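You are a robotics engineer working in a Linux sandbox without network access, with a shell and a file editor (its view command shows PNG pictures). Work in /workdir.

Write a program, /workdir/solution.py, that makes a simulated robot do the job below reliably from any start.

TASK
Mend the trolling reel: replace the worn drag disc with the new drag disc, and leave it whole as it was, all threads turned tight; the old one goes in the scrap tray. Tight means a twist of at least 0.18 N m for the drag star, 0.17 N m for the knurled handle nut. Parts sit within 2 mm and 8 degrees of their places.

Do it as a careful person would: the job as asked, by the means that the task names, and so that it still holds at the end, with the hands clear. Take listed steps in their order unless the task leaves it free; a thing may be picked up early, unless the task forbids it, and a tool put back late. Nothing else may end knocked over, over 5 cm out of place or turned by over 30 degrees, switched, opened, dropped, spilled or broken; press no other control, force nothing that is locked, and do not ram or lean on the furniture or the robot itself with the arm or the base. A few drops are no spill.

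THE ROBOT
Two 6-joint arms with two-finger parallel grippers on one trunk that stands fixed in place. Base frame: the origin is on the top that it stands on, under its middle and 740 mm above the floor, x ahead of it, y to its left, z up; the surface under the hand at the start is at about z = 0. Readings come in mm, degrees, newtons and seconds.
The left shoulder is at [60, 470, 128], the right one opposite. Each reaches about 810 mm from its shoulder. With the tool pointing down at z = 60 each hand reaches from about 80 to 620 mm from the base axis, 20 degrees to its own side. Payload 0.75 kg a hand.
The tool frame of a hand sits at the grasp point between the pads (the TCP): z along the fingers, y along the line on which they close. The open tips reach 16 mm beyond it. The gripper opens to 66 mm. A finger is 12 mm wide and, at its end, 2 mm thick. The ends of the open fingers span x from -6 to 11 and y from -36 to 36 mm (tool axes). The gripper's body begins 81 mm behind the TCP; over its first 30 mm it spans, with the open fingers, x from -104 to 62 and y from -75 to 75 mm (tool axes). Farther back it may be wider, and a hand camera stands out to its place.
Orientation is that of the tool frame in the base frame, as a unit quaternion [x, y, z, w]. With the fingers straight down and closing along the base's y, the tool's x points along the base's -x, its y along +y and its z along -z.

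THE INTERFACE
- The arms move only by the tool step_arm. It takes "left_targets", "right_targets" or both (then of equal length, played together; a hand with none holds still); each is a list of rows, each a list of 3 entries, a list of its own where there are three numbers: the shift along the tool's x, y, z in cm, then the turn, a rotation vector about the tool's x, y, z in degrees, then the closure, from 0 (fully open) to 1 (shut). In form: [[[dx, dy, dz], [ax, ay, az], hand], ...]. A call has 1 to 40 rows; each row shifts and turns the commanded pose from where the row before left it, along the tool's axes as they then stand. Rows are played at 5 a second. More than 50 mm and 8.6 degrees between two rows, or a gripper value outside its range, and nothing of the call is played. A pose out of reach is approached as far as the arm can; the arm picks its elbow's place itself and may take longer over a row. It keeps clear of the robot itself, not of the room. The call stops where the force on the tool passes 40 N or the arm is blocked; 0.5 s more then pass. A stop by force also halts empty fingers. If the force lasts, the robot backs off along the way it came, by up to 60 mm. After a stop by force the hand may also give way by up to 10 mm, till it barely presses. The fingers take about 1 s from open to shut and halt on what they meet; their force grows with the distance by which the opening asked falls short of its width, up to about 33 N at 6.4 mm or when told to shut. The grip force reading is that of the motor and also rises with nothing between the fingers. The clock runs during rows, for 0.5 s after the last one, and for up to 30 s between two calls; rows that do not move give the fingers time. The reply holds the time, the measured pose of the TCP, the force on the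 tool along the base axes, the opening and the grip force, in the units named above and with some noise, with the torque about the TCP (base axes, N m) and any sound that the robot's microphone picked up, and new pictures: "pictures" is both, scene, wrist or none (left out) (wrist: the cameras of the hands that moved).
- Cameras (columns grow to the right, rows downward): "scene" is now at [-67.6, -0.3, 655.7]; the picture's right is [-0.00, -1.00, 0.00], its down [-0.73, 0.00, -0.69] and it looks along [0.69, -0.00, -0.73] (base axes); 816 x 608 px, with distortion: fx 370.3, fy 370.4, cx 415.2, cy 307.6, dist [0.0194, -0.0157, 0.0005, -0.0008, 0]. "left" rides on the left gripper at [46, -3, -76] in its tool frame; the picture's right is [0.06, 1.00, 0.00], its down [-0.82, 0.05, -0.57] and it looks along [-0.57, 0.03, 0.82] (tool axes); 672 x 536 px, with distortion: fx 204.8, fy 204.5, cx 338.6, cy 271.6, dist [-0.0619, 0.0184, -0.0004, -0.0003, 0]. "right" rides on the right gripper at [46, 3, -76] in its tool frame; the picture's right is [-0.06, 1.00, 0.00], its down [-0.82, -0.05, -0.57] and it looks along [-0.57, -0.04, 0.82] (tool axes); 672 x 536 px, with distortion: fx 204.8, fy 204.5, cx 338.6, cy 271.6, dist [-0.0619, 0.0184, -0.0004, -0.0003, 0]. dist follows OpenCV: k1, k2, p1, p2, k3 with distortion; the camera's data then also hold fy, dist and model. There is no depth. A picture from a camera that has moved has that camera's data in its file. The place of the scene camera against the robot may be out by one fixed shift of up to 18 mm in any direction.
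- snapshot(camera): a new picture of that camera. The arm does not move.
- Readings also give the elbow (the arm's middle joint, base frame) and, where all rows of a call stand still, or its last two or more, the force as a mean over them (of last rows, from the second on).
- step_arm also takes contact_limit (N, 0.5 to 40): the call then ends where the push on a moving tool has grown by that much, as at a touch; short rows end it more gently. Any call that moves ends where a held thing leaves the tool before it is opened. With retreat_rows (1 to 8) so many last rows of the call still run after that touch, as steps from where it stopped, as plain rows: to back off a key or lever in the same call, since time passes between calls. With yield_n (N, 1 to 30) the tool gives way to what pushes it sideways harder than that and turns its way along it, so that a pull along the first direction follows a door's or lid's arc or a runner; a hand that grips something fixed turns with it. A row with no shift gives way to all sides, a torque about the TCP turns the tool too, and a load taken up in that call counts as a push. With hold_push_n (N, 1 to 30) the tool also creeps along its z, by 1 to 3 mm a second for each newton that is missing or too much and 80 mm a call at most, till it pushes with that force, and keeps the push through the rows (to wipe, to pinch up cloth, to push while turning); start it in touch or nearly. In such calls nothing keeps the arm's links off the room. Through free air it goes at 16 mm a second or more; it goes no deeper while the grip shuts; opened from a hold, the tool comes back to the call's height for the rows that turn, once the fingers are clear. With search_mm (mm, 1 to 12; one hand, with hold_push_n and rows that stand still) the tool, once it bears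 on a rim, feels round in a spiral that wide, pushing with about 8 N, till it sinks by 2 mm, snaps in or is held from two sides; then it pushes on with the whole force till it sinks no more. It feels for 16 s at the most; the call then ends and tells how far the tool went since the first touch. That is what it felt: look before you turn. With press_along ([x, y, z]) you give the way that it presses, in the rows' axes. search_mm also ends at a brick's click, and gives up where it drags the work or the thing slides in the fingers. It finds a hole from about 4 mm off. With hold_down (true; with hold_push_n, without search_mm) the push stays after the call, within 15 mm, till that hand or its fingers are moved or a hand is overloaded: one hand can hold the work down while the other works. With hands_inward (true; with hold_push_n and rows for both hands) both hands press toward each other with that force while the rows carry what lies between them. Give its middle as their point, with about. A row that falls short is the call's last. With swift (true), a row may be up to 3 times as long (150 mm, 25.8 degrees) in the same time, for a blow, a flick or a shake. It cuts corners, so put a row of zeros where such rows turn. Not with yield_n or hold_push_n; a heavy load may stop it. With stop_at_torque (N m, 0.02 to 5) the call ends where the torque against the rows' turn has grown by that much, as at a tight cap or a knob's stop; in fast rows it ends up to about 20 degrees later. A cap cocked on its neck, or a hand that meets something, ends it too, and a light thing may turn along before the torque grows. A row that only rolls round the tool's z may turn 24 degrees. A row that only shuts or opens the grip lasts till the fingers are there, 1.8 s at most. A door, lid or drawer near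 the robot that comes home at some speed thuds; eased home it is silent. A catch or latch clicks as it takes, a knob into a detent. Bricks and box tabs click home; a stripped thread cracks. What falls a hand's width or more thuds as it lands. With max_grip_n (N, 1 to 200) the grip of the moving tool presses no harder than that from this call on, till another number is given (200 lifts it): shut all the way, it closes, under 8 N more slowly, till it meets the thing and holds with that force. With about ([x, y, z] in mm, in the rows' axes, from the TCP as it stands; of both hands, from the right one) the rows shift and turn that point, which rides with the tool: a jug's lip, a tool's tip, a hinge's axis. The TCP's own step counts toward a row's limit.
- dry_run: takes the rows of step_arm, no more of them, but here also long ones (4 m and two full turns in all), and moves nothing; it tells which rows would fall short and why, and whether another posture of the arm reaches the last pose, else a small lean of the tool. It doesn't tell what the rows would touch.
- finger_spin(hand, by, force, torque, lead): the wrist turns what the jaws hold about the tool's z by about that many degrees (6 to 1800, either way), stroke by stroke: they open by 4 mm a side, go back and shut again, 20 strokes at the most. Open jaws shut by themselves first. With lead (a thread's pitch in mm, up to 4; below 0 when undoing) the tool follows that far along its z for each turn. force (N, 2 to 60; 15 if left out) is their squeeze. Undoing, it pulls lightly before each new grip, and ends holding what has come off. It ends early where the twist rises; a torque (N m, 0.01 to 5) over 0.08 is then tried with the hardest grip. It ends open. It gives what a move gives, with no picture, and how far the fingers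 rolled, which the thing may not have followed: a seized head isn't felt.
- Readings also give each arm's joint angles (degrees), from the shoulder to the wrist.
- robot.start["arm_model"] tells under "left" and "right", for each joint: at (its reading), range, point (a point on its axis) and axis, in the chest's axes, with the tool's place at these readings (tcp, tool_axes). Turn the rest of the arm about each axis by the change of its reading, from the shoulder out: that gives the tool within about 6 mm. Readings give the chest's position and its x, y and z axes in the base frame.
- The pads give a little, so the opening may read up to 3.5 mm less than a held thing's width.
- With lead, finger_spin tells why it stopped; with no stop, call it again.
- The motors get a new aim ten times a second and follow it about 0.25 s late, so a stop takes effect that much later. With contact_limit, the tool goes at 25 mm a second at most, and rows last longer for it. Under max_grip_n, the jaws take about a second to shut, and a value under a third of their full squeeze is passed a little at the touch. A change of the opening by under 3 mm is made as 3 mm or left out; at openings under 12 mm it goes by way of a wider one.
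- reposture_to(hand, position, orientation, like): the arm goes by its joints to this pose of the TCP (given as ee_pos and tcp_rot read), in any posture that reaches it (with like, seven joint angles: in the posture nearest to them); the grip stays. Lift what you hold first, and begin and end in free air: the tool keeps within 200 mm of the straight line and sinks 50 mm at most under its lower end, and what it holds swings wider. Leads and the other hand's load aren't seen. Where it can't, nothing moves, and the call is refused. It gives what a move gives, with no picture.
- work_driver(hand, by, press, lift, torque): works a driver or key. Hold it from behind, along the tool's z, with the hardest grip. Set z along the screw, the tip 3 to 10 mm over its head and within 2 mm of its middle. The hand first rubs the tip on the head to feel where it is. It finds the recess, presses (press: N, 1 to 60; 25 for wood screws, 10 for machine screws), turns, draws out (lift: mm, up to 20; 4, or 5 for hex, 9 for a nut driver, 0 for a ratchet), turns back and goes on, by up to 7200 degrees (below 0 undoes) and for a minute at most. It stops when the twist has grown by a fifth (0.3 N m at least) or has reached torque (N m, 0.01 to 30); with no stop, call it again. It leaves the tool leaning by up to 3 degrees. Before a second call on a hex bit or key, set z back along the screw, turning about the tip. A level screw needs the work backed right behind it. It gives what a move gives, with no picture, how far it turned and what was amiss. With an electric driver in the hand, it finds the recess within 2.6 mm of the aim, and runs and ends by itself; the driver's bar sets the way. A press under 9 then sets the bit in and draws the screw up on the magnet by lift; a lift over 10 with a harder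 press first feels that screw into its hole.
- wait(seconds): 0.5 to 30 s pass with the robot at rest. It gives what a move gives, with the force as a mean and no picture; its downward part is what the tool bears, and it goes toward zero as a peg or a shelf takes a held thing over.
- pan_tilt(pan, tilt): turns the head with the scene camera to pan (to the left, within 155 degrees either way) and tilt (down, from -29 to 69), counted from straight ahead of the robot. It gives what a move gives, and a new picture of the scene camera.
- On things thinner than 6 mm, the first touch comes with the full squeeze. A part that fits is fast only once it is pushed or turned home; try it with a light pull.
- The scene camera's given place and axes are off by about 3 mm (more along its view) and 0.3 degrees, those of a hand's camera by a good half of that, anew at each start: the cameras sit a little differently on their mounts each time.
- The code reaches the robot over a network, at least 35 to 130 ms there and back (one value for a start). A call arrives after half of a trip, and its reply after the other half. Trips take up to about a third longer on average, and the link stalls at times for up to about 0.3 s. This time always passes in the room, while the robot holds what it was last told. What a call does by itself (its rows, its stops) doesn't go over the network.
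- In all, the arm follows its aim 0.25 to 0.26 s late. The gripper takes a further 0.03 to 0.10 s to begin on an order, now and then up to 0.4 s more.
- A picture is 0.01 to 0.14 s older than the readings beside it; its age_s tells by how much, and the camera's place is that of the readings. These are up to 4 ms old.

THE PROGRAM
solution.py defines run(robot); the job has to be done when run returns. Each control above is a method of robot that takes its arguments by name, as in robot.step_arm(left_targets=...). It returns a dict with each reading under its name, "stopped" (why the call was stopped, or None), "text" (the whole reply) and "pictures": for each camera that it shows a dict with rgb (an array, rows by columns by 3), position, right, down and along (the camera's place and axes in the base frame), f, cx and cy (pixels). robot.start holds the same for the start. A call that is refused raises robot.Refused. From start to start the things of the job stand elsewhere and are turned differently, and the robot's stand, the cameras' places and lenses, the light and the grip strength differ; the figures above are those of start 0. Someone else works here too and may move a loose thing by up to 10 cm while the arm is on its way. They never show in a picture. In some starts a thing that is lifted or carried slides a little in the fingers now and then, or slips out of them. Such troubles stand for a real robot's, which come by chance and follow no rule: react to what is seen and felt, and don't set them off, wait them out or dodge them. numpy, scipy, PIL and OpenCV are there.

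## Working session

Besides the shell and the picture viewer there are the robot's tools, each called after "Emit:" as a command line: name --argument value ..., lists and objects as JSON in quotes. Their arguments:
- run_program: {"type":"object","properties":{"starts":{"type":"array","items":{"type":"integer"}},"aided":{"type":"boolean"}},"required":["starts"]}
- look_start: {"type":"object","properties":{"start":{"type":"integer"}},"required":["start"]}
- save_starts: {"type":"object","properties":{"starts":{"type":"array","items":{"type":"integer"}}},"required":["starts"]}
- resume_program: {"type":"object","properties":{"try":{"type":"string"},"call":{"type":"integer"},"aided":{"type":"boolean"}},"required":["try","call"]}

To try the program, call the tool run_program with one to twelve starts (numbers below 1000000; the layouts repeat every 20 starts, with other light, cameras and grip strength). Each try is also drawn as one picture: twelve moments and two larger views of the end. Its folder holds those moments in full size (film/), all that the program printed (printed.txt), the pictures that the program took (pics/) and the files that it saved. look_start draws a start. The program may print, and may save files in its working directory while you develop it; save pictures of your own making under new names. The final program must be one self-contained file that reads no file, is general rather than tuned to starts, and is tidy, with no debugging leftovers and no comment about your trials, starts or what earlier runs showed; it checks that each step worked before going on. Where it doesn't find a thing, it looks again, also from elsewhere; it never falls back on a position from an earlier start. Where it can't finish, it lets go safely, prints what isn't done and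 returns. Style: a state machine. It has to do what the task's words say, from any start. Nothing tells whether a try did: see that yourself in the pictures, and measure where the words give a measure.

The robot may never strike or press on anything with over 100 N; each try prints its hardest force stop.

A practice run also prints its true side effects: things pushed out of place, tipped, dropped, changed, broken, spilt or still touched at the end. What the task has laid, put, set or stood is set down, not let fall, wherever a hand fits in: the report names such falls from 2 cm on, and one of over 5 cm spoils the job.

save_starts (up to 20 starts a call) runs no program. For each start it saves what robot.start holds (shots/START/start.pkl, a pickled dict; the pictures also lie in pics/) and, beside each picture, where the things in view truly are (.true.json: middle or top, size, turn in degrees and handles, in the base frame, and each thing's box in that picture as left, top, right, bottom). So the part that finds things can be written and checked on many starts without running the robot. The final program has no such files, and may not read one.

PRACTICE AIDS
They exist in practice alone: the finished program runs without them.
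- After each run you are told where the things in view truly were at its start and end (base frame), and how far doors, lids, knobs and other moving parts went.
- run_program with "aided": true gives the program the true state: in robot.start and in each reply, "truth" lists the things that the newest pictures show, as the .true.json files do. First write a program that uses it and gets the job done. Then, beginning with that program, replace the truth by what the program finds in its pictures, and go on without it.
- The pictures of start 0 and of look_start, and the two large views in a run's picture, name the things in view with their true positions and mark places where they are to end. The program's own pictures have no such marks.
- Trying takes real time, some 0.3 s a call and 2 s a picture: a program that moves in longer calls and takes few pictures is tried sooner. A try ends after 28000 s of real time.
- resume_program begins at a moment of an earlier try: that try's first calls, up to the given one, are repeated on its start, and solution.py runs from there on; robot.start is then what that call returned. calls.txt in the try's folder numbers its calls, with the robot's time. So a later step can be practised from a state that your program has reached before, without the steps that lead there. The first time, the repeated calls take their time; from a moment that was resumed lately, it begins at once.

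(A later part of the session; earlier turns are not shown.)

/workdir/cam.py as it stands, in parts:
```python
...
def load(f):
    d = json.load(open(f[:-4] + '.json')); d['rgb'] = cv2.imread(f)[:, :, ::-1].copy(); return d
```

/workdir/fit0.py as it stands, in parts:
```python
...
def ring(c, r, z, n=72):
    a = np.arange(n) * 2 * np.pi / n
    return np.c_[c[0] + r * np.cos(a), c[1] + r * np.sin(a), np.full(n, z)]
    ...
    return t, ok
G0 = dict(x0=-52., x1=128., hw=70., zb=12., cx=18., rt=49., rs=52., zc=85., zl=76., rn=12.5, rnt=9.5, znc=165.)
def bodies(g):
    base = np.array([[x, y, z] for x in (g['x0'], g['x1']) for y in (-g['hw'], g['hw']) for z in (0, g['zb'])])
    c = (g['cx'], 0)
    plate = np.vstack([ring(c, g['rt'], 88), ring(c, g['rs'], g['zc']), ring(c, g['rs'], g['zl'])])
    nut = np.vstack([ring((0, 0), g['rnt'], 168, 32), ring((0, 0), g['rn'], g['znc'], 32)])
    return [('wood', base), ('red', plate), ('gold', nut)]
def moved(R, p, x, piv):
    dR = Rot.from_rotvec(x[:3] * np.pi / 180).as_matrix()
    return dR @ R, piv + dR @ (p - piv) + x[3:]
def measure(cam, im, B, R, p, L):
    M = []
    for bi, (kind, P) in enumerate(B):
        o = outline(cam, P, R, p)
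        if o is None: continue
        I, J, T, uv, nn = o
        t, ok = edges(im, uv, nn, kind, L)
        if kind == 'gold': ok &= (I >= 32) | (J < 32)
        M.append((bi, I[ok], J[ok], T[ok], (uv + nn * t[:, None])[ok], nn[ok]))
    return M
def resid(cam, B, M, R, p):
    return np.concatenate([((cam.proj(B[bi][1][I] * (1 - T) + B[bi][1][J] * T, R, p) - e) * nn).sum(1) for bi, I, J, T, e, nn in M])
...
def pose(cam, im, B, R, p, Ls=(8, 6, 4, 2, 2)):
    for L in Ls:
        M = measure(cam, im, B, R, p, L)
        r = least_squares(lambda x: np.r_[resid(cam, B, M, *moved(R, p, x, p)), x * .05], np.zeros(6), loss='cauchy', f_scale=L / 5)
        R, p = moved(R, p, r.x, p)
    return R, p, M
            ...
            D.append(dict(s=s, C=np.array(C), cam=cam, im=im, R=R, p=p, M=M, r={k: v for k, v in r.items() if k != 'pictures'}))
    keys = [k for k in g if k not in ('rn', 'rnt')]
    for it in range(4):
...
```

View /workdir/v/a.png

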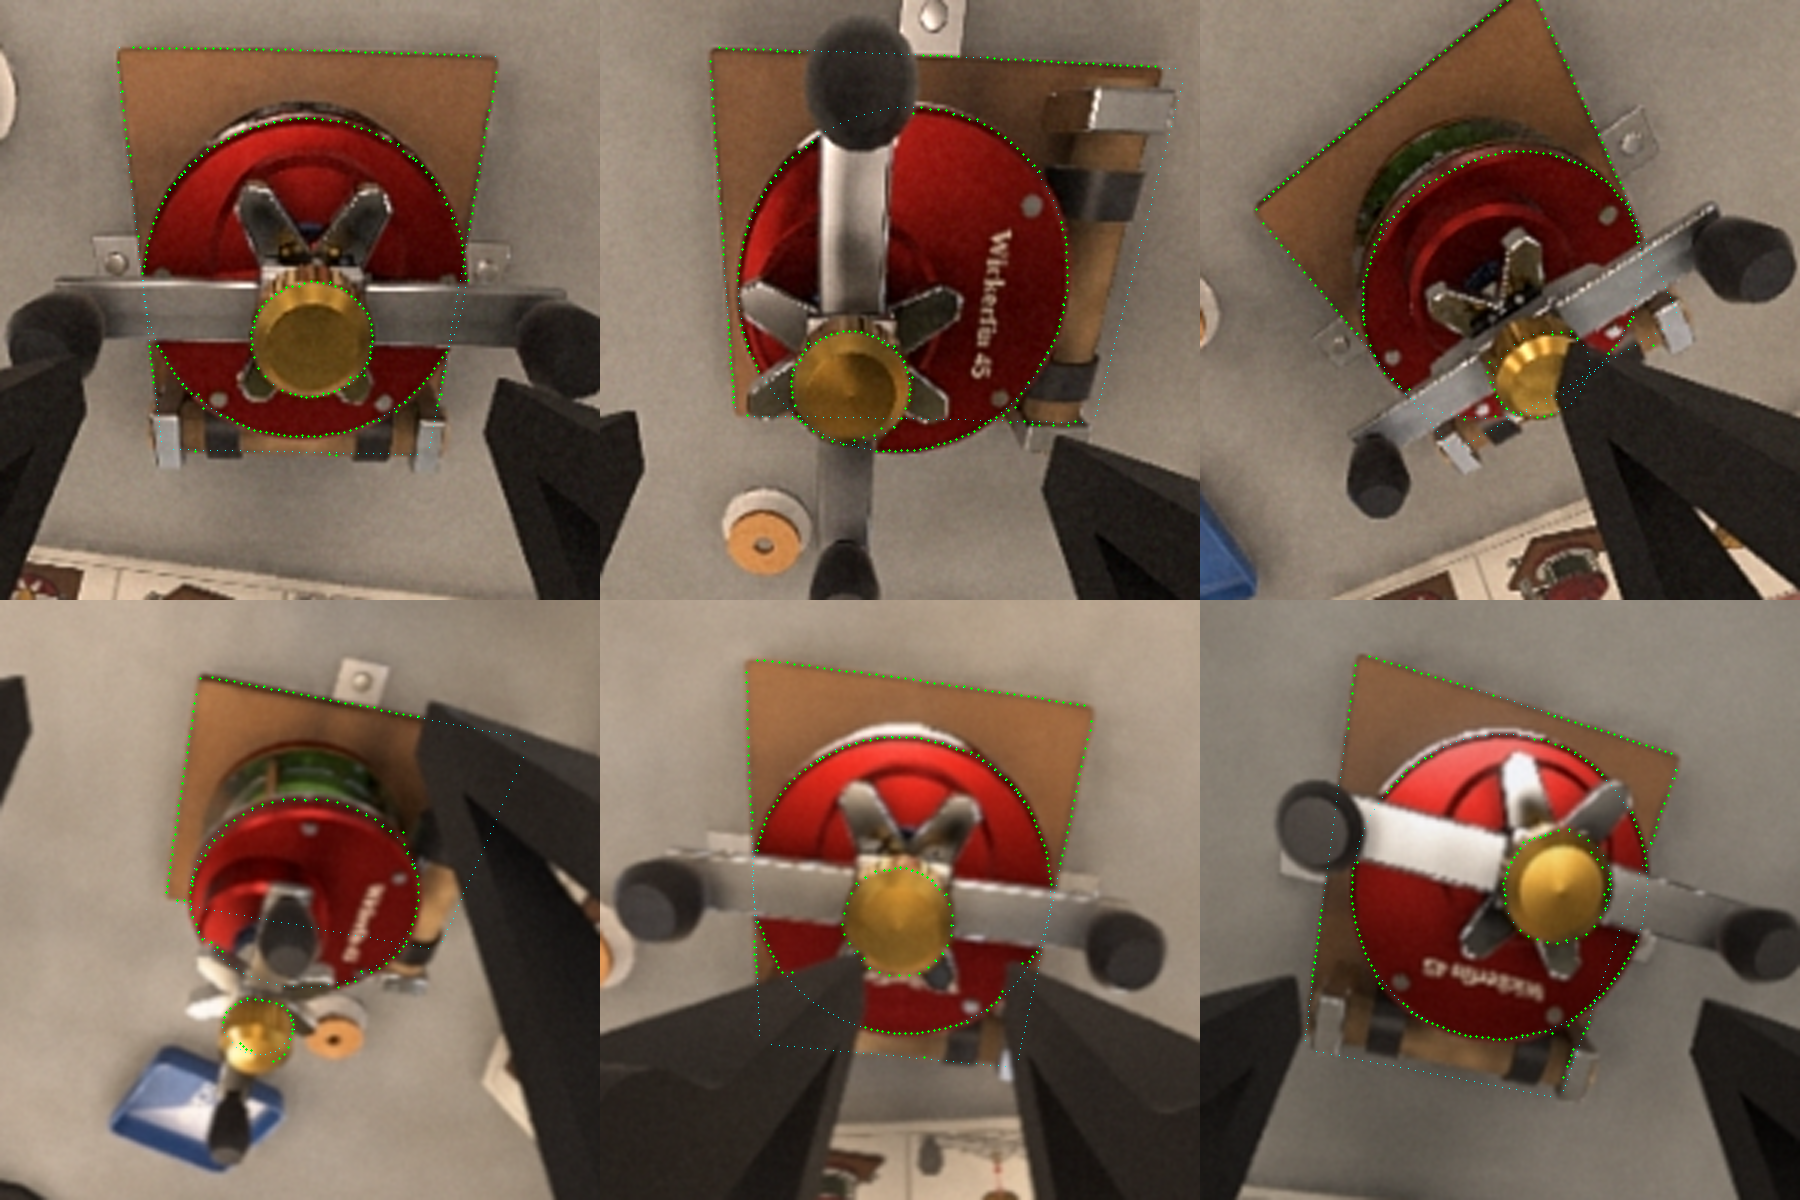

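```bash
cd /workdir; cat > kin.py <<'EOF'
from cam import *
J6 = [0, 1, 3, 4, 5, 6]
class Kin:
    def __init__(s, start, side):
        m = start['arm_model'][side]; c = np.array(start['chest position'])
        s.q0 = np.array(m['at'])[J6]; s.pt = np.array(m['point'])[J6] + [0, 0, 128.]; s.ax = np.array(m['axis'])[J6]
        s.ax /= np.linalg.norm(s.ax, axis=1)[:, None]
        s.tcp = np.array(m['tcp']) + [0, 0, 128.]; u, _, v = np.linalg.svd(np.array(m['tool_axes']).T); s.R0 = u @ v
    def fk(s, q, full=False):
        R = np.eye(3); t = np.zeros(3); P = []; A = []
        Rs = Rot.from_rotvec(s.ax * np.radians(q - s.q0)[:, None]).as_matrix()
        for i in range(6):
            P.append(R @ s.pt[i] + t); A.append(R @ s.ax[i])
            t = t + R @ (s.pt[i] - Rs[i] @ s.pt[i]); R = R @ Rs[i]
        p = R @ s.tcp + t
        if full: return p, R @ s.R0, np.array(P), np.array(A)
        return p, R @ s.R0
    def jac(s, q):
        p, R, P, A = s.fk(q, True)
        return p, R, np.vstack([np.cross(A, p - P).T * np.pi / 180, A.T])
    def ik(s, p, R, q):
        q = np.array(q, float)
        for _ in range(12):
            p1, R1, J = s.jac(q)
            e = np.r_[p - p1, Rot.from_matrix(R @ R1.T).as_rotvec(degrees=True)]
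            d = np.linalg.solve(J, e); q += d * min(1, 20 / abs(d).max()) if abs(d).max() > 0 else 0
            if abs(e).max() < 1e-3: break
        return q
EOF
cat > an1.py <<'EOF'
from kin import *
from scipy.optimize import least_squares
g, D = pickle.load(open('fit0.pkl', 'rb'))
for s in (0, 5, 19):
    st, L = pickle.load(open(f'runs/003_start{s}/log.pkl', 'rb'))
    K = Kin(st, 'left')
    E = np.array([K.fk(np.array(r['left_joint angles'])[J6])[0] - r['left_ee_pos'] for r in L]); print('fk err', E.mean(0), E.std(0))
    Ds = [d for d in D if d['s'] == s]
    Ms = []
    for d in Ds:
        r = d['r']; Rt = Rot.from_quat(r['left_tcp_rot']).as_matrix(); Ms.append(np.r_[Rt.T @ (d['cam'].p - r['left_ee_pos']), Rot.from_matrix(Rt.T @ d['cam'].R).as_rotvec(degrees=True)])
    m = np.mean(Ms, 0); print('mount', m, np.std(Ms, 0)); mp, mR = m[:3], Rot.from_rotvec(m[3:], degrees=True).as_matrix()
    for i, d in enumerate(Ds):
        r = d['r']; q = np.array(r['left_joint angles'])[J6]
        Rr = d['cam'].R @ mR.T; q = K.ik(np.array(r['left_ee_pos']), Rr, q)
        Rt = d['R'] @ mR.T; pt = d['p'] + d['C'] - Rt @ mp
        qt = K.ik(pt, Rt, q); qc = K.ik(r['cmd'][0], r['cmd'][1], q)
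        d['q'], d['qt'] = q, qt
        if s == 0 or i < 7 or i > 32: print(i, 'dp', pt - r['left_ee_pos'], 'dR', Rot.from_matrix(Rt @ Rr.T).as_rotvec(degrees=True), 'q', q.round(0), 'dq', qt - q, 'lag', q - qc)
EOF
python3 an1.py | tr -s ' '
```

```text
fk err [ 0.07 0.04 -0.02] [0.24 0.22 0.26]
mount [ 46.46 -2.39 -74.81 -28.12 -26.47 83.6 ] [0.32 0.25 0.13 0.06 0.04 0.03]
0 dp [-3.14 -3.78 2.45] dR [-0.3 -1.69 -2.28] q [48. 0. 83. -0. 96. 48.] dq [ 1.35 -0.72 0.42 -1.06 -1.05 -1.05] lag [-0.04 -0.2 -0.52 -0.12 -0.06 -0.11]
1 dp [-3.1 -4.16 2.12] dR [-0.23 -1.79 -2.38] q [48. 0. 89. -0. 90. 48.] dq [ 1.45 -0.7 0.46 -1.19 -1.12 -0.93] lag [-0.04 0.13 -0.35 -0.13 -0.11 -0.03]
2 dp [-2.44 -4.11 1.6 ] dR [-0.24 -1.74 -2.4 ] q [48. 0. 93. -0. 86. 48.] dq [ 1.34 -0.62 0.46 -1.15 -1.18 -0.97] lag [-0.01 -0.04 -0.52 -0.13 0.16 0.02]
3 dp [-1.33 -1.99 1.9 ] dR [-0.9 -1.42 -2.42] q [ 48. 0. 93. -0. 88. -41.] dq [ 0.63 -0.97 0.81 -0.47 -1.46 -1.76] lag [ 0.02 0.08 0.46 -0.13 0.07 0.54]
4 dp [-2.46 -3.08 2.1 ] dR [-0.66 -1.75 -2.49] q [48. 0. 92. -0. 88. 3.] dq [ 1.11 -0.99 0.79 -0.88 -1.46 -1.33] lag [-0.01 0.02 0.34 -0.12 0.25 -0.36]
5 dp [-2.08 -5.18 2.26] dR [ 0.06 -1.61 -2.37] q [48. 0. 92. -0. 87. 93.] dq [ 1.48 -0.22 -0.15 -1.26 -0.65 -0.83] lag [ 0.02 0.1 0.22 -0.15 -0.07 -0.25]
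6 dp [-0.65 -5.27 2.11] dR [ 0.14 -1.26 -2.58] q [ 48. 0. 92. 0. 87. 138.] dq [ 1.19 0.17 -0.6 -1.04 -0.3 -1.34] lag [ 0.06 0.09 0.18 0.03 -0.22 -0.29]
7 dp [-1.73 -1.16 2.27] dR [-0.32 -1.69 -2.35] q [ 35. -11. 99. 1. 90. 42.] dq [ 0.78 -1.12 0.72 -0.65 -1.13 -1.61] lag [ 0.29 0.56 -0.32 0.09 -0.04 0.37]
8 dp [-2.62 -1.59 2.68] dR [-0.43 -1.84 -2.3 ] q [ 40. -16. 104. 4. 87. 15.] dq [ 1.08 -1.18 0.63 -0.74 -1.07 -1.32] lag [-0.25 0.46 -0.28 -0.24 0.03 0.3 ]
9 dp [-3.02 -2.97 2.55] dR [-0.42 -1.32 -2.47] q [ 52. 2. 86. -10. 96. 3.] dq [ 1.15 -0.93 0.71 -0.86 -1.14 -1.16] lag [-0.15 -0.08 0.32 0.2 0.22 0.36]
10 dp [-2.74 -4.62 1.82] dR [-0.4 -1.23 -2.44] q [59. -3. 95. -3. 88. 21.] dq [ 1.26 -0.26 0.01 -0.83 -0.79 -1.12] lag [ 0.02 0.68 -0.17 -0.5 -0.03 -0.01]
11 dp [-2.4 -5.66 1.15] dR [-0.29 -1.39 -2.33] q [59. 2. 87. 2. 87. 42.] dq [ 1.22 0.1 -0.32 -0.95 -0.72 -1.15] lag [ 0.43 0.04 0.36 -0.52 0.29 -0.21]
12 dp [-0.19 -1.2 0.79] dR [-0.65 -1.16 -2.23] q [ 30. 6. 81. 3. 104. 36.] dq [ 0.38 -0.72 0.62 -0.37 -1.13 -1.97] lag [ 0.1 -0.45 0.73 0.34 -0.12 0.43]
13 dp [-2.08 -5.33 1.6 ] dR [-0.2 -0.55 -2.46] q [ 62. -3. 98. -9. 90. 100.] dq [ 1.07 0.15 -0.46 -0.52 -0.34 -1.32] lag [-0.07 -0. -0.02 -0.24 -0.23 -0.09]
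14 dp [-2.81 -5.06 1.11] dR [-0.48 -1.84 -2.17] q [50. 6. 82. 9. 93. 32.] dq [ 1.37 -0.4 0.19 -1.13 -1.19 -1.03] lag [ 0.35 -0.36 0.65 -0.39 -0.12 0.64]
15 dp [-1.98 -4.9 1.84] dR [-0.26 -0.32 -2.42] q [ 67. 5. 84. -13. 97. 46.] dq [ 0.79 0.12 -0.5 -0.37 -0.36 -1.61] lag [ 0.1 0.92 -0.41 -0.14 0.15 -0.04]
16 dp [-2.62 -5.94 0.29] dR [-0.08 -1.03 -2.42] q [ 57. 20. 68. -7. 102. 50.] dq [ 1.19 0.11 -0.23 -1.01 -0.66 -1.21] lag [ 0.28 -0.07 0.51 -0.5 -0.02 -0.26]
17 dp [-2.4 -6.78 1.42] dR [ 0.19 -1.47 -2.4 ] q [57. 21. 59. -4. 95. 48.] dq [ 1.18 0.45 -0.87 -1.21 -0.32 -1.43] lag [ 0.37 0.06 0.09 -0.37 0.52 0.37]
18 dp [-2.36 -6.84 2.34] dR [ 0.42 -1.7 -2.36] q [54. 14. 71. -2. 83. 40.] dq [ 1.3 0.39 -0.86 -1.38 -0.23 -1.21] lag [ 0.36 1.41 -0.93 -0.56 0.73 0.66]
19 dp [-2.52 -5.47 0.75] dR [-0.42 -0.97 -2.34] q [59. 6. 85. -0. 96. 45.] dq [ 1.16 0.06 -0.28 -0.74 -0.66 -1.17] lag [-0.07 0.98 -0.47 -0.51 0.03 -0.16]
20 dp [ -0.44 -12.79 8.53] dR [ 3.41 -1.86 -2.42] q [ 28. -20. 109. 7. 80. -62.] dq [ 5.1 1.43 -3.07 -4.41 1.57 2.7 ] lag [ 0.41 0.25 -0.22 -0.37 -0.15 0.48]
21 dp [-1.4 -0.52 2.64] dR [-0.23 -1.62 -2.37] q [ 38. -16. 108. -4. 83. -44.] dq [ 0.71 -1.2 0.72 -0.69 -1.05 -1.56] lag [-0.16 -0.39 0.59 -0.12 -0.04 0.14]
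22 dp [-1.11 -0.93 1.95] dR [-0.39 -1.72 -2.27] q [30. -3. 93. 7. 93. -4.] dq [ 0.59 -1.02 0.7 -0.6 -1.16 -1.83] lag [ 0.26 -0.11 0.25 -0.2 0.33 -0.18]
23 dp [-3.04 -6.04 1.03] dR [-0.3 -1.59 -2.29] q [60. 13. 69. 3. 92. 33.] dq [ 1.21 0.14 -0.36 -1.11 -0.76 -1.27] lag [ 0.02 0.02 0.31 -0.23 0.29 -0.29]
24 dp [ 0.07 -5.42 0.89] dR [ 0.37 -0.44 -2.36] q [ 49. -17. 109. -9. 91. 16.] dq [ 1.26 0.54 -0.59 -0.64 -0.11 -1.07] lag [ 0.54 0.39 -0.14 -0.08 -0.29 0.66]
25 dp [-1.83 -1.04 2.25] dR [-0.28 -1.55 -2.3 ] q [ 35. -26. 113. 2. 88. 74.] dq [ 0.93 -1.06 0.41 -0.55 -0.74 -1.43] lag [ 0.18 0.11 -0.14 0.04 -0.06 -0.41]
26 dp [ 0.51 -0.77 0.06] dR [-0.79 -0.72 -2.31] q [ 32. -1. 92. -2. 101. 80.] dq [ 0.16 -0.56 0.51 -0.14 -1.05 -2.15] lag [ 0.26 -0.53 0.86 0.22 -0.54 -0.25]
27 dp [-2.45 -2.22 1.7 ] dR [-0.71 -1.91 -2.33] q [43. -9. 99. 8. 89. 24.] dq [ 1.07 -1.05 0.73 -0.75 -1.36 -1.46] lag [-0.04 0.63 -0.43 -0.44 0.07 0.82]
28 dp [-2.87 -5.23 1.11] dR [-0.38 -1.45 -2.34] q [55. 4. 87. 2. 92. 34.] dq [ 1.36 -0.21 0.01 -1.02 -0.91 -0.97] lag [-0.16 -0.13 0.44 -0.14 0.04 -0.04]
29 dp [-0.98 -4.52 2.33] dR [ 0.24 -0.87 -2.35] q [ 49. 9. 78. -13. 96. 55.] dq [ 0.97 -0.07 -0.24 -0.89 -0.41 -1.37] lag [ 0.14 -0.22 0.61 0.2 -0.07 -0.13]
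30 dp [-2.01 -1.93 2. ] dR [-0.33 -1.39 -2.38] q [ 43. -14. 105. -4. 91. 2.] dq [ 1.1 -0.93 0.51 -0.74 -0.9 -1.22] lag [ 0.54 0.39 -0.34 -0.28 -0.32 0.89]
31 dp [-0.78 -1.11 1.46] dR [-0.52 -1.47 -2.25] q [28. -2. 94. 6. 98. 40.] dq [ 0.55 -0.89 0.57 -0.51 -1.04 -1.83] lag [ 0.15 -0.51 0.77 0.07 -0.14 -0.38]
32 dp [-1.36 -0.93 1.25] dR [-0.61 -1.21 -2.24] q [ 30. -1. 89. -0. 106. 27.] dq [ 0.57 -1.01 0.75 -0.46 -1.11 -1.73] lag [-0.4 -0.22 0.45 0.41 0.06 0.42]
33 dp [-2.56 -4.45 1.64] dR [-0.23 -1.76 -2.39] q [48. 1. 91. -0. 88. 48.] dq [ 1.41 -0.59 0.42 -1.18 -1.16 -0.91] lag [-0.14 0.91 -0.66 -0.1 0.32 -0.11]
34 dp [-2.47 -4.14 1.24] dR [-0.27 -1.7 -2.38] q [49. 0. 92. -0. 88. 49.] dq [ 1.34 -0.61 0.5 -1.11 -1.22 -0.98] lag [ 0.28 -0.26 0.39 -0.13 0.23 0.53]
35 dp [-2.48 -4.25 1.69] dR [-0.27 -1.75 -2.43] q [48. 0. 93. -0. 88. 48.] dq [ 1.38 -0.63 0.44 -1.14 -1.18 -0.99] lag [-0.15 -0.26 0.48 -0.13 0.13 -0.15]
36 dp [-2.63 -4.23 1.79] dR [-0.26 -1.74 -2.47] q [49. 1. 92. -0. 88. 49.] dq [ 1.38 -0.63 0.43 -1.15 -1.14 -1.02] lag [ 0.28 0.82 -0.48 -0.13 0.24 0.51]
37 dp [-2.65 -4.43 1.66] dR [-0.22 -1.68 -2.39] q [49. 1. 91. -0. 88. 49.] dq [ 1.39 -0.56 0.37 -1.12 -1.09 -0.95] lag [ 0.24 0.69 -0.72 -0.15 0.43 0.38]
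38 dp [-2.41 -4.32 1.3 ] dR [-0.28 -1.66 -2.37] q [49. 1. 92. -0. 88. 49.] dq [ 1.34 -0.57 0.44 -1.09 -1.18 -0.95] lag [ 0.24 0.67 0.37 -0.16 0.13 0.38]
fk err [-0.07 -0.01 -0.04] [0.25 0.2 0.29]
mount [ 46.68 -3. -75.16 -28.14 -26.51 83.69] [0.25 0.26 0.18 0.06 0.07 0.05]
0 dp [-1.77 10.04 9.29] dR [1.17 1.57 2.99] q [63. 12. 69. -0. 99. 63.] dq [-0.85 -0.42 -1.2 0.89 3.38 2.32] lag [ 0.08 -0.29 0.26 -0.21 -0.31 0.02]
1 dp [-0.56 9.66 8.72] dR [1.12 1.66 3.11] q [63. 12. 75. -0. 94. 63.] dq [-1.03 -0.44 -1.03 0.99 3.22 2.18] lag [ 0.09 0.42 -0.26 -0.2 -0.1 0.1 ]
2 dp [-0.79 9.17 8.52] dR [1.14 1.65 3.22] q [63. 12. 80. -0. 89. 63.] dq [-0.96 -0.5 -0.9 0.98 3.16 2.26] lag [-0. 0.5 -0.18 -0.2 -0.05 0.06]
3 dp [ 3.53 11.34 8.57] dR [0.47 1.9 3.25] q [ 63. 12. 79. -0. 91. -27.] dq [-1.9 -0.78 -0.52 1.5 2.6 1.38] lag [ 0.12 0.59 0.4 -0.26 -0.06 0.27]
4 dp [ 1.05 11.2 8.49] dR [0.74 1.59 3.16] q [63. 12. 79. -0. 90. 18.] dq [-1.39 -0.92 -0.32 1.1 2.63 1.8 ] lag [ 0.1 0.49 0.31 -0.29 -0.34 -0.21]
5 dp [-0.82 6.55 8.96] dR [1.45 1.84 3.34] q [ 63. 11. 79. -0. 91. 108.] dq [-0.82 0.27 -2.04 1.04 3.89 2.55] lag [ 0.09 0.38 0.39 -0.28 0.01 -0.2 ]
6 dp [1.22 4.87 8.83] dR [1.48 2.24 3.12] q [ 63. 11. 79. -0. 90. 153.] dq [-1.11 0.93 -2.93 1.36 4.34 2.06] lag [ 0.13 0.37 0.31 -0.29 -0.19 -0.2 ]
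33 dp [-0.6 9.41 8.71] dR [1.15 1.68 3.27] q [63. 13. 77. -0. 91. 63.] dq [-1.01 -0.46 -0.99 1. 3.24 2.3 ] lag [-0.18 1.52 -1.15 -0.24 0.07 0.14]
34 dp [-0.96 9.6 8.75] dR [1.11 1.61 3.23] q [63. 11. 78. -0. 91. 64.] dq [-0.95 -0.56 -0.88 0.95 3.16 2.31] lag [ 0.31 -0.06 -0.06 -0.25 -0.06 0.73]
35 dp [-0.83 9.63 8.77] dR [1.11 1.65 3.18] q [63. 11. 78. -0. 91. 63.] dq [-0.99 -0.54 -0.91 0.97 3.19 2.23] lag [-0.06 -0.01 -0.02 -0.26 -0.12 0.28]
36 dp [-0.66 9.48 8.49] dR [1.24 1.65 3.22] q [63. 13. 77. -0. 91. 64.] dq [-0.97 -0.44 -0.98 0.96 3.26 2.29] lag [ 0.45 1.52 -1.32 -0.27 0.25 0.8 ]
37 dp [-0.46 9.5 8.52] dR [1.22 1.65 3.27] q [63. 12. 77. -0. 91. 64.] dq [-1.01 -0.44 -0.98 0.96 3.24 2.3 ] lag [ 0.48 0.95 -0.81 -0.27 0.29 0.83]
38 dp [-0.65 9.33 8.44] dR [1.18 1.59 3.21] q [63. 12. 78. -0. 91. 64.] dq [-0.97 -0.49 -0.89 0.95 3.15 2.26] lag [ 0.45 0.84 0.21 -0.26 -0.1 0.8 ]
fk err [ 0.02 -0.01 -0.03] [0.26 0.19 0.31]
mount [ 46.7 -3.06 -74.96 -28.1 -26.41 83.71] [0.25 0.29 0.13 0.07 0.05 0.05]
0 dp [-4.15 5.93 4.71] dR [-0.08 2.46 2.29] q [ 60. 30. 40. 0. 110. 60.] dq [-0.84 -0.6 0.11 2.36 1.61 2.31] lag [-0.19 0.03 -0.29 0.15 0.54 -0.14]
1 dp [-4.08 5.75 4. ] dR [-0.09 2.55 2.78] q [ 60. 29. 50. 0. 103. 60.] dq [-0.88 -0.67 0.39 2.37 1.43 2.41] lag [-0.14 1.45 -0.85 0.12 0.54 -0.08]
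2 dp [-3.56 5.61 3.07] dR [-0.1 2.62 3.14] q [60. 28. 57. 0. 97. 60.] dq [-0.95 -0.6 0.45 2.4 1.33 2.47] lag [-0.11 1.44 -0.83 0.13 0.51 -0.07]
3 dp [-0.12 9.29 3.54] dR [-0.76 2.85 3.02] q [ 60. 27. 55. -0. 99. -29.] dq [-1.76 -1.34 1.58 2.92 0.53 1.64] lag [-0.12 0.8 0.53 -0.01 0.03 0.52]
4 dp [-2.9 8.31 3.52] dR [-0.51 2.51 2.95] q [60. 27. 55. 0. 99. 15.] dq [-1.23 -1.47 1.76 2.5 0.48 2.04] lag [-0.11 0.71 0.53 0.12 -0.04 -0.36]
5 dp [-2.99 3.37 3.89] dR [0.15 2.82 3.11] q [ 60. 27. 55. 0. 99. 105.] dq [-0.9 0.34 -1.23 2.47 2.39 2.62] lag [-0.05 0.76 0.1 0.03 0.16 -0.27]
6 dp [-0.13 2.23 3.96] dR [0.2 3.25 2.91] q [ 60. 27. 55. 0. 99. 150.] dq [-1.26 1.27 -2.78 2.81 3.28 2.16] lag [-0.04 0.76 0.04 0.02 0.14 -0.41]
33 dp [-3.52 5.96 3.67] dR [-0.15 2.62 3. ] q [60. 27. 56. 0. 98. 60.] dq [-0.99 -0.68 0.47 2.43 1.35 2.35] lag [-0.24 0.5 0.77 0.22 -0.22 -0.12]
34 dp [-4.41 6.11 3.68] dR [-0.17 2.55 2.89] q [60. 26. 56. 0. 99. 61.] dq [-0.88 -0.86 0.72 2.35 1.22 2.39] lag [-0.14 -0.65 0.89 0.22 -0.09 0.34]
35 dp [-4.21 6.16 3.8 ] dR [-0.23 2.57 2.93] q [60. 26. 57. 0. 98. 60.] dq [-0.93 -0.87 0.71 2.39 1.2 2.36] lag [-0.34 -0.98 1.63 0.21 -0.49 -0.1 ]
36 dp [-4.03 5.64 3.68] dR [-0.1 2.55 2.91] q [60. 27. 55. 0. 99. 61.] dq [-0.88 -0.67 0.45 2.35 1.36 2.39] lag [ 0.04 0.94 -0.24 0.2 0.29 0.46]
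37 dp [-3.96 5.79 3.71] dR [-0.08 2.57 2.95] q [60. 27. 54. 0. 99. 61.] dq [-0.9 -0.68 0.45 2.36 1.38 2.43] lag [ 0.04 0.95 -0.48 0.2 0.49 0.42]
38 dp [-3.79 5.71 3.51] dR [-0.11 2.57 2.98] q [60. 27. 56. 0. 99. 61.] dq [-0.93 -0.66 0.45 2.37 1.34 2.4 ] lag [-0.04 0.34 0.82 0.19 -0.02 0.33]
```

```bash
cd /workdir; cat > an2.py <<'EOF'
from kin import *
from scipy.optimize import least_squares
import fit0
g, D = pickle.load(open('fit0.pkl', 'rb'))
B = fit0.bodies(g)
def grav(K, q):
    p, R, P, A = K.fk(q, True)
    coms = [(1, (P[1] * .35 + P[2] * .65), .8), (2, (P[2] + P[3]) / 2, .33), (3, (P[3] + P[4]) / 2, .42), (4, (P[4] + P[5]) / 2, .12), (5, p + R @ [0, 0, -95], .6)]
    t = np.zeros(6)
    for j, c, m in coms:
        t[:j + 1] += (np.cross(c - P[:j + 1], [0, 0, -9.81e-3 * m]) * A[:j + 1]).sum(1)
    return t
if __name__ == '__main__':
  for s in (0, 5, 19):
    st, L = pickle.load(open(f'runs/003_start{s}/log.pkl', 'rb'))
    K = Kin(st, 'left')
    Ds = [d for d in D if d['s'] == s]
    Ms = []
    for d in Ds:
        r = d['r']; Rt = Rot.from_quat(r['left_tcp_rot']).as_matrix(); Ms.append(np.r_[Rt.T @ (d['cam'].p - r['left_ee_pos']), Rot.from_matrix(Rt.T @ d['cam'].R).as_rotvec(degrees=True)])
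    m = np.mean(Ms, 0); mp, mR = m[:3], Rot.from_rotvec(m[3:], degrees=True).as_matrix()
    for d in Ds:
        r = d['r']; q = np.array(r['left_joint angles'])[J6]
        Rr = d['cam'].R @ mR.T; d['q'] = K.ik(d['cam'].p - Rr @ mp, Rr, q); d['tau'] = grav(K, d['q'])
        J = np.array([(fit0.resid(d['cam'], B, d['M'], *fit0.moved(d['R'], d['p'], e * .01, np.array([0, 0, 130.]))) - fit0.resid(d['cam'], B, d['M'], d['R'], d['p'])) / .01 for e in np.eye(6)]).T
        d['sd'] = np.sqrt(np.diag(np.linalg.inv(J.T @ J))) * .3
    Ds = [d for d in Ds if d['sd'][:3].max() < .12]
    def res(x, mode):
        out = []
        for d in Ds:
            q = d['q'] + x[:6] + x[6:12] * d['tau'] * ('c' in mode)
            if 'b' in mode: q = q + x[21:27] * np.tanh(d['tau'] / .05)
            if 'g' in mode: q = q + x[27:33] * (d['q'] - K.q0) / 57
            p, R = K.fk(q)
            cp = p + R @ (mp + x[12:15]); cR = R @ Rot.from_rotvec(x[15:18], degrees=True).as_matrix() @ mR
            dR = d['R'] @ cR.T; piv = np.array([0, 0, 130.])
            e = (dR @ (piv + d['C'] + x[18:21] - cp) + d['p']) - piv
            out.append(np.r_[e, Rot.from_matrix(dR).as_rotvec(degrees=True)])
        return np.array(out)
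    for mode in ('', 'c', 'cb', 'cg'):
        pri = np.r_[[3] * 6, [1] * 6, [2] * 3, [.3] * 3, [.3] * 3, [.5] * 6, [1] * 6]
        r = least_squares(lambda x: np.r_[(res(x, mode) / [.2, .2, .3, .1, .1, .1]).ravel(), x / pri], np.zeros(33), loss='soft_l1')
        e = res(r.x, mode); x = r.x
        print(s, mode, len(Ds), 'rms', e.std(0), '\n  off', x[:6], 'c', x[6:12], 'mount', mp + x[12:15], x[15:18], 'reel', x[18:21], 'b', x[21:27], 'g', x[27:])
    print(np.median([d['sd'] for d in Ds], 0), np.array([d['tau'] for d in Ds]).mean(0), np.array([d['tau'] for d in Ds]).std(0))
EOF
python3 an2.py | tr -s ' '
```

```text
0 39 rms [0.46 1.16 0.69 0.58 0.23 0.07] 
 off [ 0.03 0.4 -0.92 -0.64 -0.67 -2.33] c [-0. -0. -0. -0. -0. -0.] mount [ 47.62 -2.78 -73.7 ] [-0.17 -0.16 0.02] reel [ 6.88 0.69 -0.52] b [0. 0. 0. 0. 0. 0.] g [0. 0. 0. 0. 0. 0.]
0 c 39 rms [0.39 1.14 0.74 0.59 0.25 0.08] 
 off [-0.05 0.51 -3.04 -0.61 -0.84 -2.4 ] c [-0. -0. 0.62 -0.94 -0.75 0. ] mount [ 47.63 -2.83 -74.83] [-0.2 -0.17 0.03] reel [ 7.59 0.45 -0.22] b [0. 0. 0. 0. 0. 0.] g [0. 0. 0. 0. 0. 0.]
0 cb 39 rms [0.39 1.14 0.73 0.59 0.25 0.08] 
 off [-0.07 0.52 -3.02 -0.61 -0.86 -2.42] c [-0. -0. 0.63 -0.58 -0.64 0. ] mount [ 47.62 -2.84 -74.87] [-0.2 -0.17 0.03] reel [ 7.71 0.44 -0.23] b [ 0. 0.01 -0.06 -0.04 -0.02 0.01] g [0. 0. 0. 0. 0. 0.]
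0 cg 39 rms [0.34 1.02 0.63 0.61 0.26 0.08] 
 off [ 0.1 -0.84 -1.62 -0.53 -0.18 -2.18] c [ 0. 0.21 0.14 -0.11 -0.03 0. ] mount [ 47.78 -2.88 -72.01] [-0.24 -0.21 0.03] reel [ 4.61 0.86 -0.05] b [-0. 0. 0. -0. 0. -0.] g [ 0.47 -0.19 0.87 0.26 0.36 0.02]
[0.03 0.03 0.05 0.04 0.05 0.11] [ 0. 4.53 3.46 0.01 -0.01 0. ] [0. 0.98 0.06 0.06 0.06 0. ]
5 39 rms [0.76 0.96 0.8 0.5 0.83 0.13] 
 off [-0.7 -0.23 0.04 1.2 1.96 2.51] c [-0. -0. -0. -0. 0. -0.] mount [ 49.04 -1.94 -79.66] [-0.14 -0.07 -0.04] reel [-4.44 -1.27 -2.54] b [0. 0. 0. 0. 0. 0.] g [0. 0. 0. 0. 0. 0.]
5 c 39 rms [0.79 0.79 0.78 0.51 0.83 0.13] 
 off [-0.59 -0.94 1.19 1.23 1.92 2.63] c [-0. 0.05 -0.21 0.06 -1.08 -0. ] mount [ 49.1 -2.03 -81.31] [-0.18 -0.07 -0.04] reel [-6.17 -0.15 -0.2 ] b [0. 0. 0. 0. 0. 0.] g [0. 0. 0. 0. 0. 0.]
5 cb 39 rms [0.78 0.79 0.78 0.51 0.83 0.13] 
 off [-0.59 -0.92 1.17 1.23 1.89 2.63] c [ 0. 0.05 -0.21 -0.45 -0.58 -0. ] mount [ 49.09 -2.02 -81.41] [-0.18 -0.07 -0.04] reel [-6.16 -0.13 -0.21] b [ 0. -0.02 0.03 0.05 -0.06 -0.01] g [0. 0. 0. 0. 0. 0.]
5 cg 39 rms [0.72 0.74 0.82 0.52 0.82 0.16] 
 off [-0.76 -1.79 1.28 1.32 2.49 2.71] c [ 0. 0.15 -0.31 0.08 -0.09 -0. ] mount [ 49.14 -2.23 -78.45] [-0.23 -0.11 -0.04] reel [-7.64 0.64 -0.49] b [-0. -0. 0. -0. -0. -0.] g [ 1.01 0.24 0.64 0.42 0.62 -0.04]
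[0.03 0.03 0.05 0.04 0.05 0.11] [ 0. 6.15 3.42 0.02 -0. -0. ] [0. 1.1 0.13 0.06 0.07 0. ]
19 37 rms [0.67 1.11 0.93 0.64 0.23 0.15] 
 off [-1.5 -0.16 0.78 2.92 0.63 1.82] c [-0. -0. 0. -0. -0. -0.] mount [ 50.79 -3.39 -80.05] [-0.23 -0.38 -0.01] reel [-0.03 -0.75 -0.41] b [0. 0. 0. 0. 0. 0.] g [0. 0. 0. 0. 0. 0.]
19 c 37 rms [0.72 1.06 0.87 0.64 0.23 0.15] 
 off [-1.5 -0.63 0.01 2.89 0.74 1.83] c [-0. 0.06 0.22 0.01 -0.47 0. ] mount [ 50.69 -3.39 -79.61] [-0.22 -0.33 -0.01] reel [-0.14 -0.33 -0.09] b [0. 0. 0. 0. 0. 0.] g [0. 0. 0. 0. 0. 0.]
19 cb 37 rms [0.71 1.03 0.87 0.64 0.23 0.15] 
 off [-1.49 -0.5 0.12 2.91 0.78 1.84] c [-0. 0.05 0.15 0.02 1.71 0. ] mount [ 50.65 -3.38 -79.54] [-0.23 -0.34 -0.01] reel [-0.17 -0.51 -0.05] b [-0. -0.01 0. 0.01 -0.22 0.01] g [0. 0. 0. 0. 0. 0.]
19 cg 37 rms [0.56 0.96 0.82 0.63 0.24 0.15] 
 off [-1.58 1.08 -4.12 2.93 1.09 1.75] c [ 0. -0.26 1.51 -0.11 0.68 -0. ] mount [ 50.5 -3.57 -79.06] [-0.24 -0.36 -0.01] reel [-0.08 0.59 -0.09] b [ 0. 0. -0. -0. 0. 0.] g [1.19 1.92 0.19 1.01 1.39 0.02]
[0.03 0.03 0.05 0.04 0.04 0.11] [ 0. 7.29 3.33 0.01 0. -0. ] [0. 0.87 0.16 0.05 0.06 0. ]
```

```bash
cd /workdir; python3 - <<'EOF'
s=open('fit0.py').read()
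s=s.replace("G0 = dict(x0=-52., x1=128., hw=70., zb=12., cx=18., rt=49., rs=52., zc=85., zl=76., rn=12.5, rnt=9.5, znc=165.)","G0 = dict(x0=-49., x1=121., hw=70., zb=11.5, cx=18.8, rt=49., rs=52., rl=52., zc=84.5, zl=78., rn=12.5, rnt=9.5, znc=163.5)")
s=s.replace("ring(c, g['rs'], g['zl'])","ring(c, g['rl'], g['zl'])")
s=s.replace("        if kind == 'gold': ok","        if kind == 'wood': ok &= (P[I] * (1 - T) + P[J] * T)[:, 0] < 75\n        if kind == 'gold': ok")
s=s.replace("if k not in ('rn', 'rnt')","if k not in ('x1', 'rnt')")
open('fit0.py','w').write(s)
s=open('an2.py').read()
s=s.replace("for mode in ('', 'c', 'cb', 'cg'):","for mode in ('c',):").replace("loss='soft_l1'","loss='cauchy'").replace("'rms', e.std(0)","'mad', np.median(abs(e),0)*1.48")
s+="""    for d,ee in zip(Ds,e):
        if s==0 or abs(ee).max()>1.5: print(d['q'].round(0), ee, [len(m[1]) for m in d['M']])
"""
open('an2.py','w').write(s)
EOF
python3 fit0.py; python3 an2.py | tr -s ' '
```

```text
{'x0': -48.64, 'x1': 121.0, 'hw': 70.0, 'zb': 9.28, 'cx': 18.8, 'rt': 48.68, 'rs': 51.79, 'rl': 51.5, 'zc': 84.16, 'zl': 82.01, 'rn': 12.2, 'rnt': 9.5, 'znc': 164.28} 0.1533119648784833
{'x0': -48.12, 'x1': 121.0, 'hw': 70.0, 'zb': 9.23, 'cx': 19.06, 'rt': 49.4, 'rs': 51.74, 'rl': 51.02, 'zc': 84.54, 'zl': 81.19, 'rn': 12.21, 'rnt': 9.5, 'znc': 164.23} 0.14885142417512226
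{'x0': -47.98, 'x1': 121.0, 'hw': 70.0, 'zb': 9.55, 'cx': 19.16, 'rt': 49.61, 'rs': 51.81, 'rl': 50.43, 'zc': 84.63, 'zl': 79.08, 'rn': 12.26, 'rnt': 9.5, 'znc': 164.1} 0.14904135202483387
{'x0': -47.97, 'x1': 121.0, 'hw': 70.0, 'zb': 9.75, 'cx': 19.19, 'rt': 49.78, 'rs': 51.87, 'rl': 49.74, 'zc': 84.65, 'zl': 76.68, 'rn': 12.29, 'rnt': 9.5, 'znc': 164.01} 0.14931644415134382
0 c 39 mad [0.16 0.2 0.35 0.06 0.2 0.06] 
 off [ 0.14 -0.45 -2.08 -0.81 -1. -2.21] c [-0. 0.08 0.52 -0.29 -0.35 0. ] mount [ 47.01 -2.63 -73.06] [-0.17 -0.12 0.02] reel [5.56 2.22 0. ] b [0. 0. 0. 0. 0. 0.] g [0. 0. 0. 0. 0. 0.]
[0.03 0.03 0.06 0.04 0.05 0.11] [ 0. 4.53 3.46 0.01 -0.01 0. ] [0. 0.98 0.06 0.06 0.06 0. ]
[48. 0. 83. -0. 96. 48.] [-0.56 -0.05 0.04 -0.04 -0.12 -0. ] [81, 96, 31]
[48. 0. 89. -0. 90. 48.] [-0.06 0.03 0.11 0.03 -0.18 -0.02] [83, 114, 31]
[48. 0. 93. -0. 86. 48.] [ 0.14 0.14 -0.3 0.01 -0.16 0.03] [78, 120, 56]
[ 48. 0. 93. -0. 88. -41.] [-0.07 -0.02 -0.18 -0.03 -0.06 -0.01] [66, 95, 50]
[48. 0. 92. -0. 88. 3.] [-0.12 0.14 -0.16 -0.01 -0.14 -0.04] [84, 113, 42]
[48. 0. 92. -0. 87. 93.] [-0.08 -0.07 0.23 0.11 -0.26 0.09] [72, 111, 41]
[ 48. 0. 92. 0. 87. 138.] [-0.08 -0. 0.23 0.19 -0.24 -0.05] [41, 95, 39]
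[ 35. -11. 99. 1. 90. 42.] [ 0.08 -0.05 0.36 -0.04 0.01 -0.08] [90, 98, 42]
[ 40. -16. 104. 4. 87. 15.] [-0.42 0.22 0.3 0.05 0.14 -0.12] [79, 70, 29]
[ 52. 2. 86. -10. 96. 3.] [-0.75 0.19 0.21 0.05 -0.12 0.08] [78, 106, 30]
[59. -3. 95. -3. 88. 21.] [ 0.03 0.09 -0.84 0.19 0.39 0.02] [92, 84, 16]
[59. 2. 87. 2. 87. 42.] [ 0.35 0.01 -0.51 0.03 0.33 -0.03] [95, 80, 14]
[ 30. 6. 81. 3. 104. 36.] [ 0.07 -0.16 0.83 -0.16 -0.04 -0.03] [33, 98, 60]
[ 62. -3. 98. -9. 90. 100.] [-0.04 0.88 -0.81 -0. 0.49 0.09] [99, 79, 27]
[50. 6. 82. 9. 93. 32.] [ 0.1 -0.26 -0.24 0.04 -0.08 -0.01] [73, 93, 28]
[ 67. 5. 84. -13. 97. 46.] [-0.22 0.96 -0.65 -0.01 0.61 0.08] [91, 70, 28]
[ 57. 20. 68. -7. 102. 50.] [ 0.21 0.27 -0. -0.08 -0.12 0.06] [87, 105, 30]
[57. 21. 59. -4. 95. 48.] [ 0.11 -0.11 0.98 -0.07 -0.08 -0.11] [116, 141, 46]
[54. 13. 71. -2. 83. 40.] [ 0.17 -0.35 1.5 0.08 -0.01 -0.12] [37, 122, 58]
[59. 6. 85. -0. 96. 45.] [ 0.14 0.4 -0.55 0.04 0.3 0.04] [86, 75, 13]
[ 28. -20. 109. 7. 80. -62.] [ 0.46 -4.78 0.08 2.97 0.16 -0.26] [64, 62, 24]
[ 38. -16. 109. -4. 83. -44.] [ 0.05 0.8 0.33 0.19 -0.03 0.03] [69, 62, 23]
[30. -3. 93. 7. 93. -5.] [ 0.14 -0.2 1.06 0.16 -0.04 -0.13] [56, 79, 8]
[60. 13. 69. 3. 92. 33.] [ 0.08 -0.02 0.12 -0.05 0.08 -0.12] [111, 121, 44]
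[ 49. -17. 110. -9. 91. 16.] [-0.02 -0.17 -1.57 0.54 0.54 0.08] [57, 35, 27]
[ 35. -26. 113. 2. 88. 74.] [-0.59 0.19 0.24 -0.07 0.24 -0.04] [100, 83, 36]
[ 31. -1. 92. -2. 101. 79.] [ 0.57 0.13 0.21 -0.3 0.1 0.09] [46, 124, 0]
[43. -9. 99. 8. 89. 24.] [-0.13 -0.03 0.07 -0.04 0.04 -0.16] [81, 74, 29]
[55. 4. 87. 2. 92. 34.] [-0.07 -0.07 -0.49 0.07 0.13 0.02] [87, 93, 16]
[ 49. 9. 78. -13. 96. 55.] [-0.18 -0.07 0.54 0.02 -0.02 0.14] [82, 133, 73]
[ 43. -14. 105. -4. 91. 2.] [-0.65 0.09 -0.18 0.24 0.15 0.03] [61, 48, 25]
[28. -2. 93. 6. 98. 40.] [ 0.24 -0.17 0.76 0.03 -0.04 0.01] [72, 96, 52]
[ 30. -1. 88. -0. 106. 27.] [-0.03 -0.16 0.63 0.02 -0.01 -0.01] [78, 65, 40]
[48. 1. 91. -0. 88. 48.] [-0.11 -0.12 -0.1 0.03 -0.22 0.04] [86, 105, 46]
[49. 0. 93. -0. 88. 49.] [-0.1 -0.04 -0.28 -0. -0.16 0.01] [85, 102, 41]
[48. 0. 93. -0. 88. 48.] [-0.07 -0.01 -0.21 0.01 -0.2 -0. ] [81, 102, 43]
[49. 1. 92. -0. 88. 49.] [ 0.03 0.19 -0.16 0.02 -0.19 -0.04] [79, 101, 41]
[49. 1. 91. -0. 88. 49.] [ 0.02 -0.01 -0.15 0.04 -0.13 0.02] [80, 102, 41]
[49. 1. 92. -0. 88. 49.] [ 0. 0.09 -0.24 0.02 -0.14 0.07] [81, 101, 44]
5 c 38 mad [0.4 0.21 0.28 0.13 0.11 0.04] 
 off [-0.39 -1.24 -0.24 1.11 2.35 2.82] c [-0. 0.08 0.1 0.45 -0.56 0. ] mount [ 48.73 -2.02 -76.79] [-0.17 -0.11 -0.03] reel [-7.38 -0.03 -0.06] b [0. 0. 0. 0. 0. 0.] g [0. 0. 0. 0. 0. 0.]
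[0.03 0.03 0.06 0.04 0.05 0.11] [ 0. 6.18 3.42 0.02 -0. -0. ] [0. 1.11 0.14 0.06 0.07 0. ]
[ 56. -9. 102. 1. 91. -30.] [ 0.17 -2.22 0.84 2.39 0.09 -0.01] [60, 60, 25]
[75. 25. 57. -1. 98. 62.] [ 1.38 1.83 0.09 -0.86 1.29 -0.02] [79, 62, 0]
19 c 36 mad [0.47 0.14 0.77 0.17 0.15 0.18] 
 off [-1.43 -0.91 -0.88 2.62 1.15 1.87] c [ 0. 0.07 0.34 -1.25 -0.03 0. ] mount [ 49.8 -3.4 -74.55] [-0.23 -0.18 -0.01] reel [ 0.01 0.2 -0.07] b [0. 0. 0. 0. 0. 0.] g [0. 0. 0. 0. 0. 0.]
[0.03 0.03 0.06 0.04 0.04 0.11] [ 0. 7.31 3.33 0.01 0. -0. ] [0. 0.87 0.17 0.05 0.06 0. ]
[ 56. 46. 17. 4. 121. 79.] [ 1.39 1.64 0.51 -0.51 0.22 -0.28] [34, 82, 28]
[ 59. 47. 17. 2. 121. 70.] [ 0.54 0.24 2.44 0. -0.24 -0.13] [62, 98, 41]
[66. 16. 71. 1. 85. 72.] [-0.19 0.71 -1.77 0.07 0.42 -0.04] [79, 70, 27]
[67. 9. 78. -7. 80. 28.] [-1.95 -0.02 -1.47 0.25 0.42 0.11] [94, 76, 28]
[ 54. 5. 86. 0. 93. -33.] [ 1.15 -2.3 0.31 2.31 0.28 0.2 ] [60, 60, 29]
[46. 12. 75. 8. 84. 65.] [ 2.14 -0.55 2.51 -0.32 0.25 0.08] [39, 94, 60]
[ 70. 28. 51. -15. 106. -11.] [-2.01 0.08 -0.97 0.3 -0.07 0.02] [68, 96, 32]
[ 50. 28. 57. 9. 100. 9.] [ 1.93 0.07 1.63 -0.16 0.23 -0.05] [18, 84, 29]
[ 51. 21. 67. 3. 108. 39.] [ 1.77 0.29 0.61 -0.01 0.08 0.29] [76, 67, 22]
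[ 65. 46. 21. 2. 108. 8.] [ 1.94 -2.12 0.8 0.43 -0.22 -0.44] [90, 158, 82]
```

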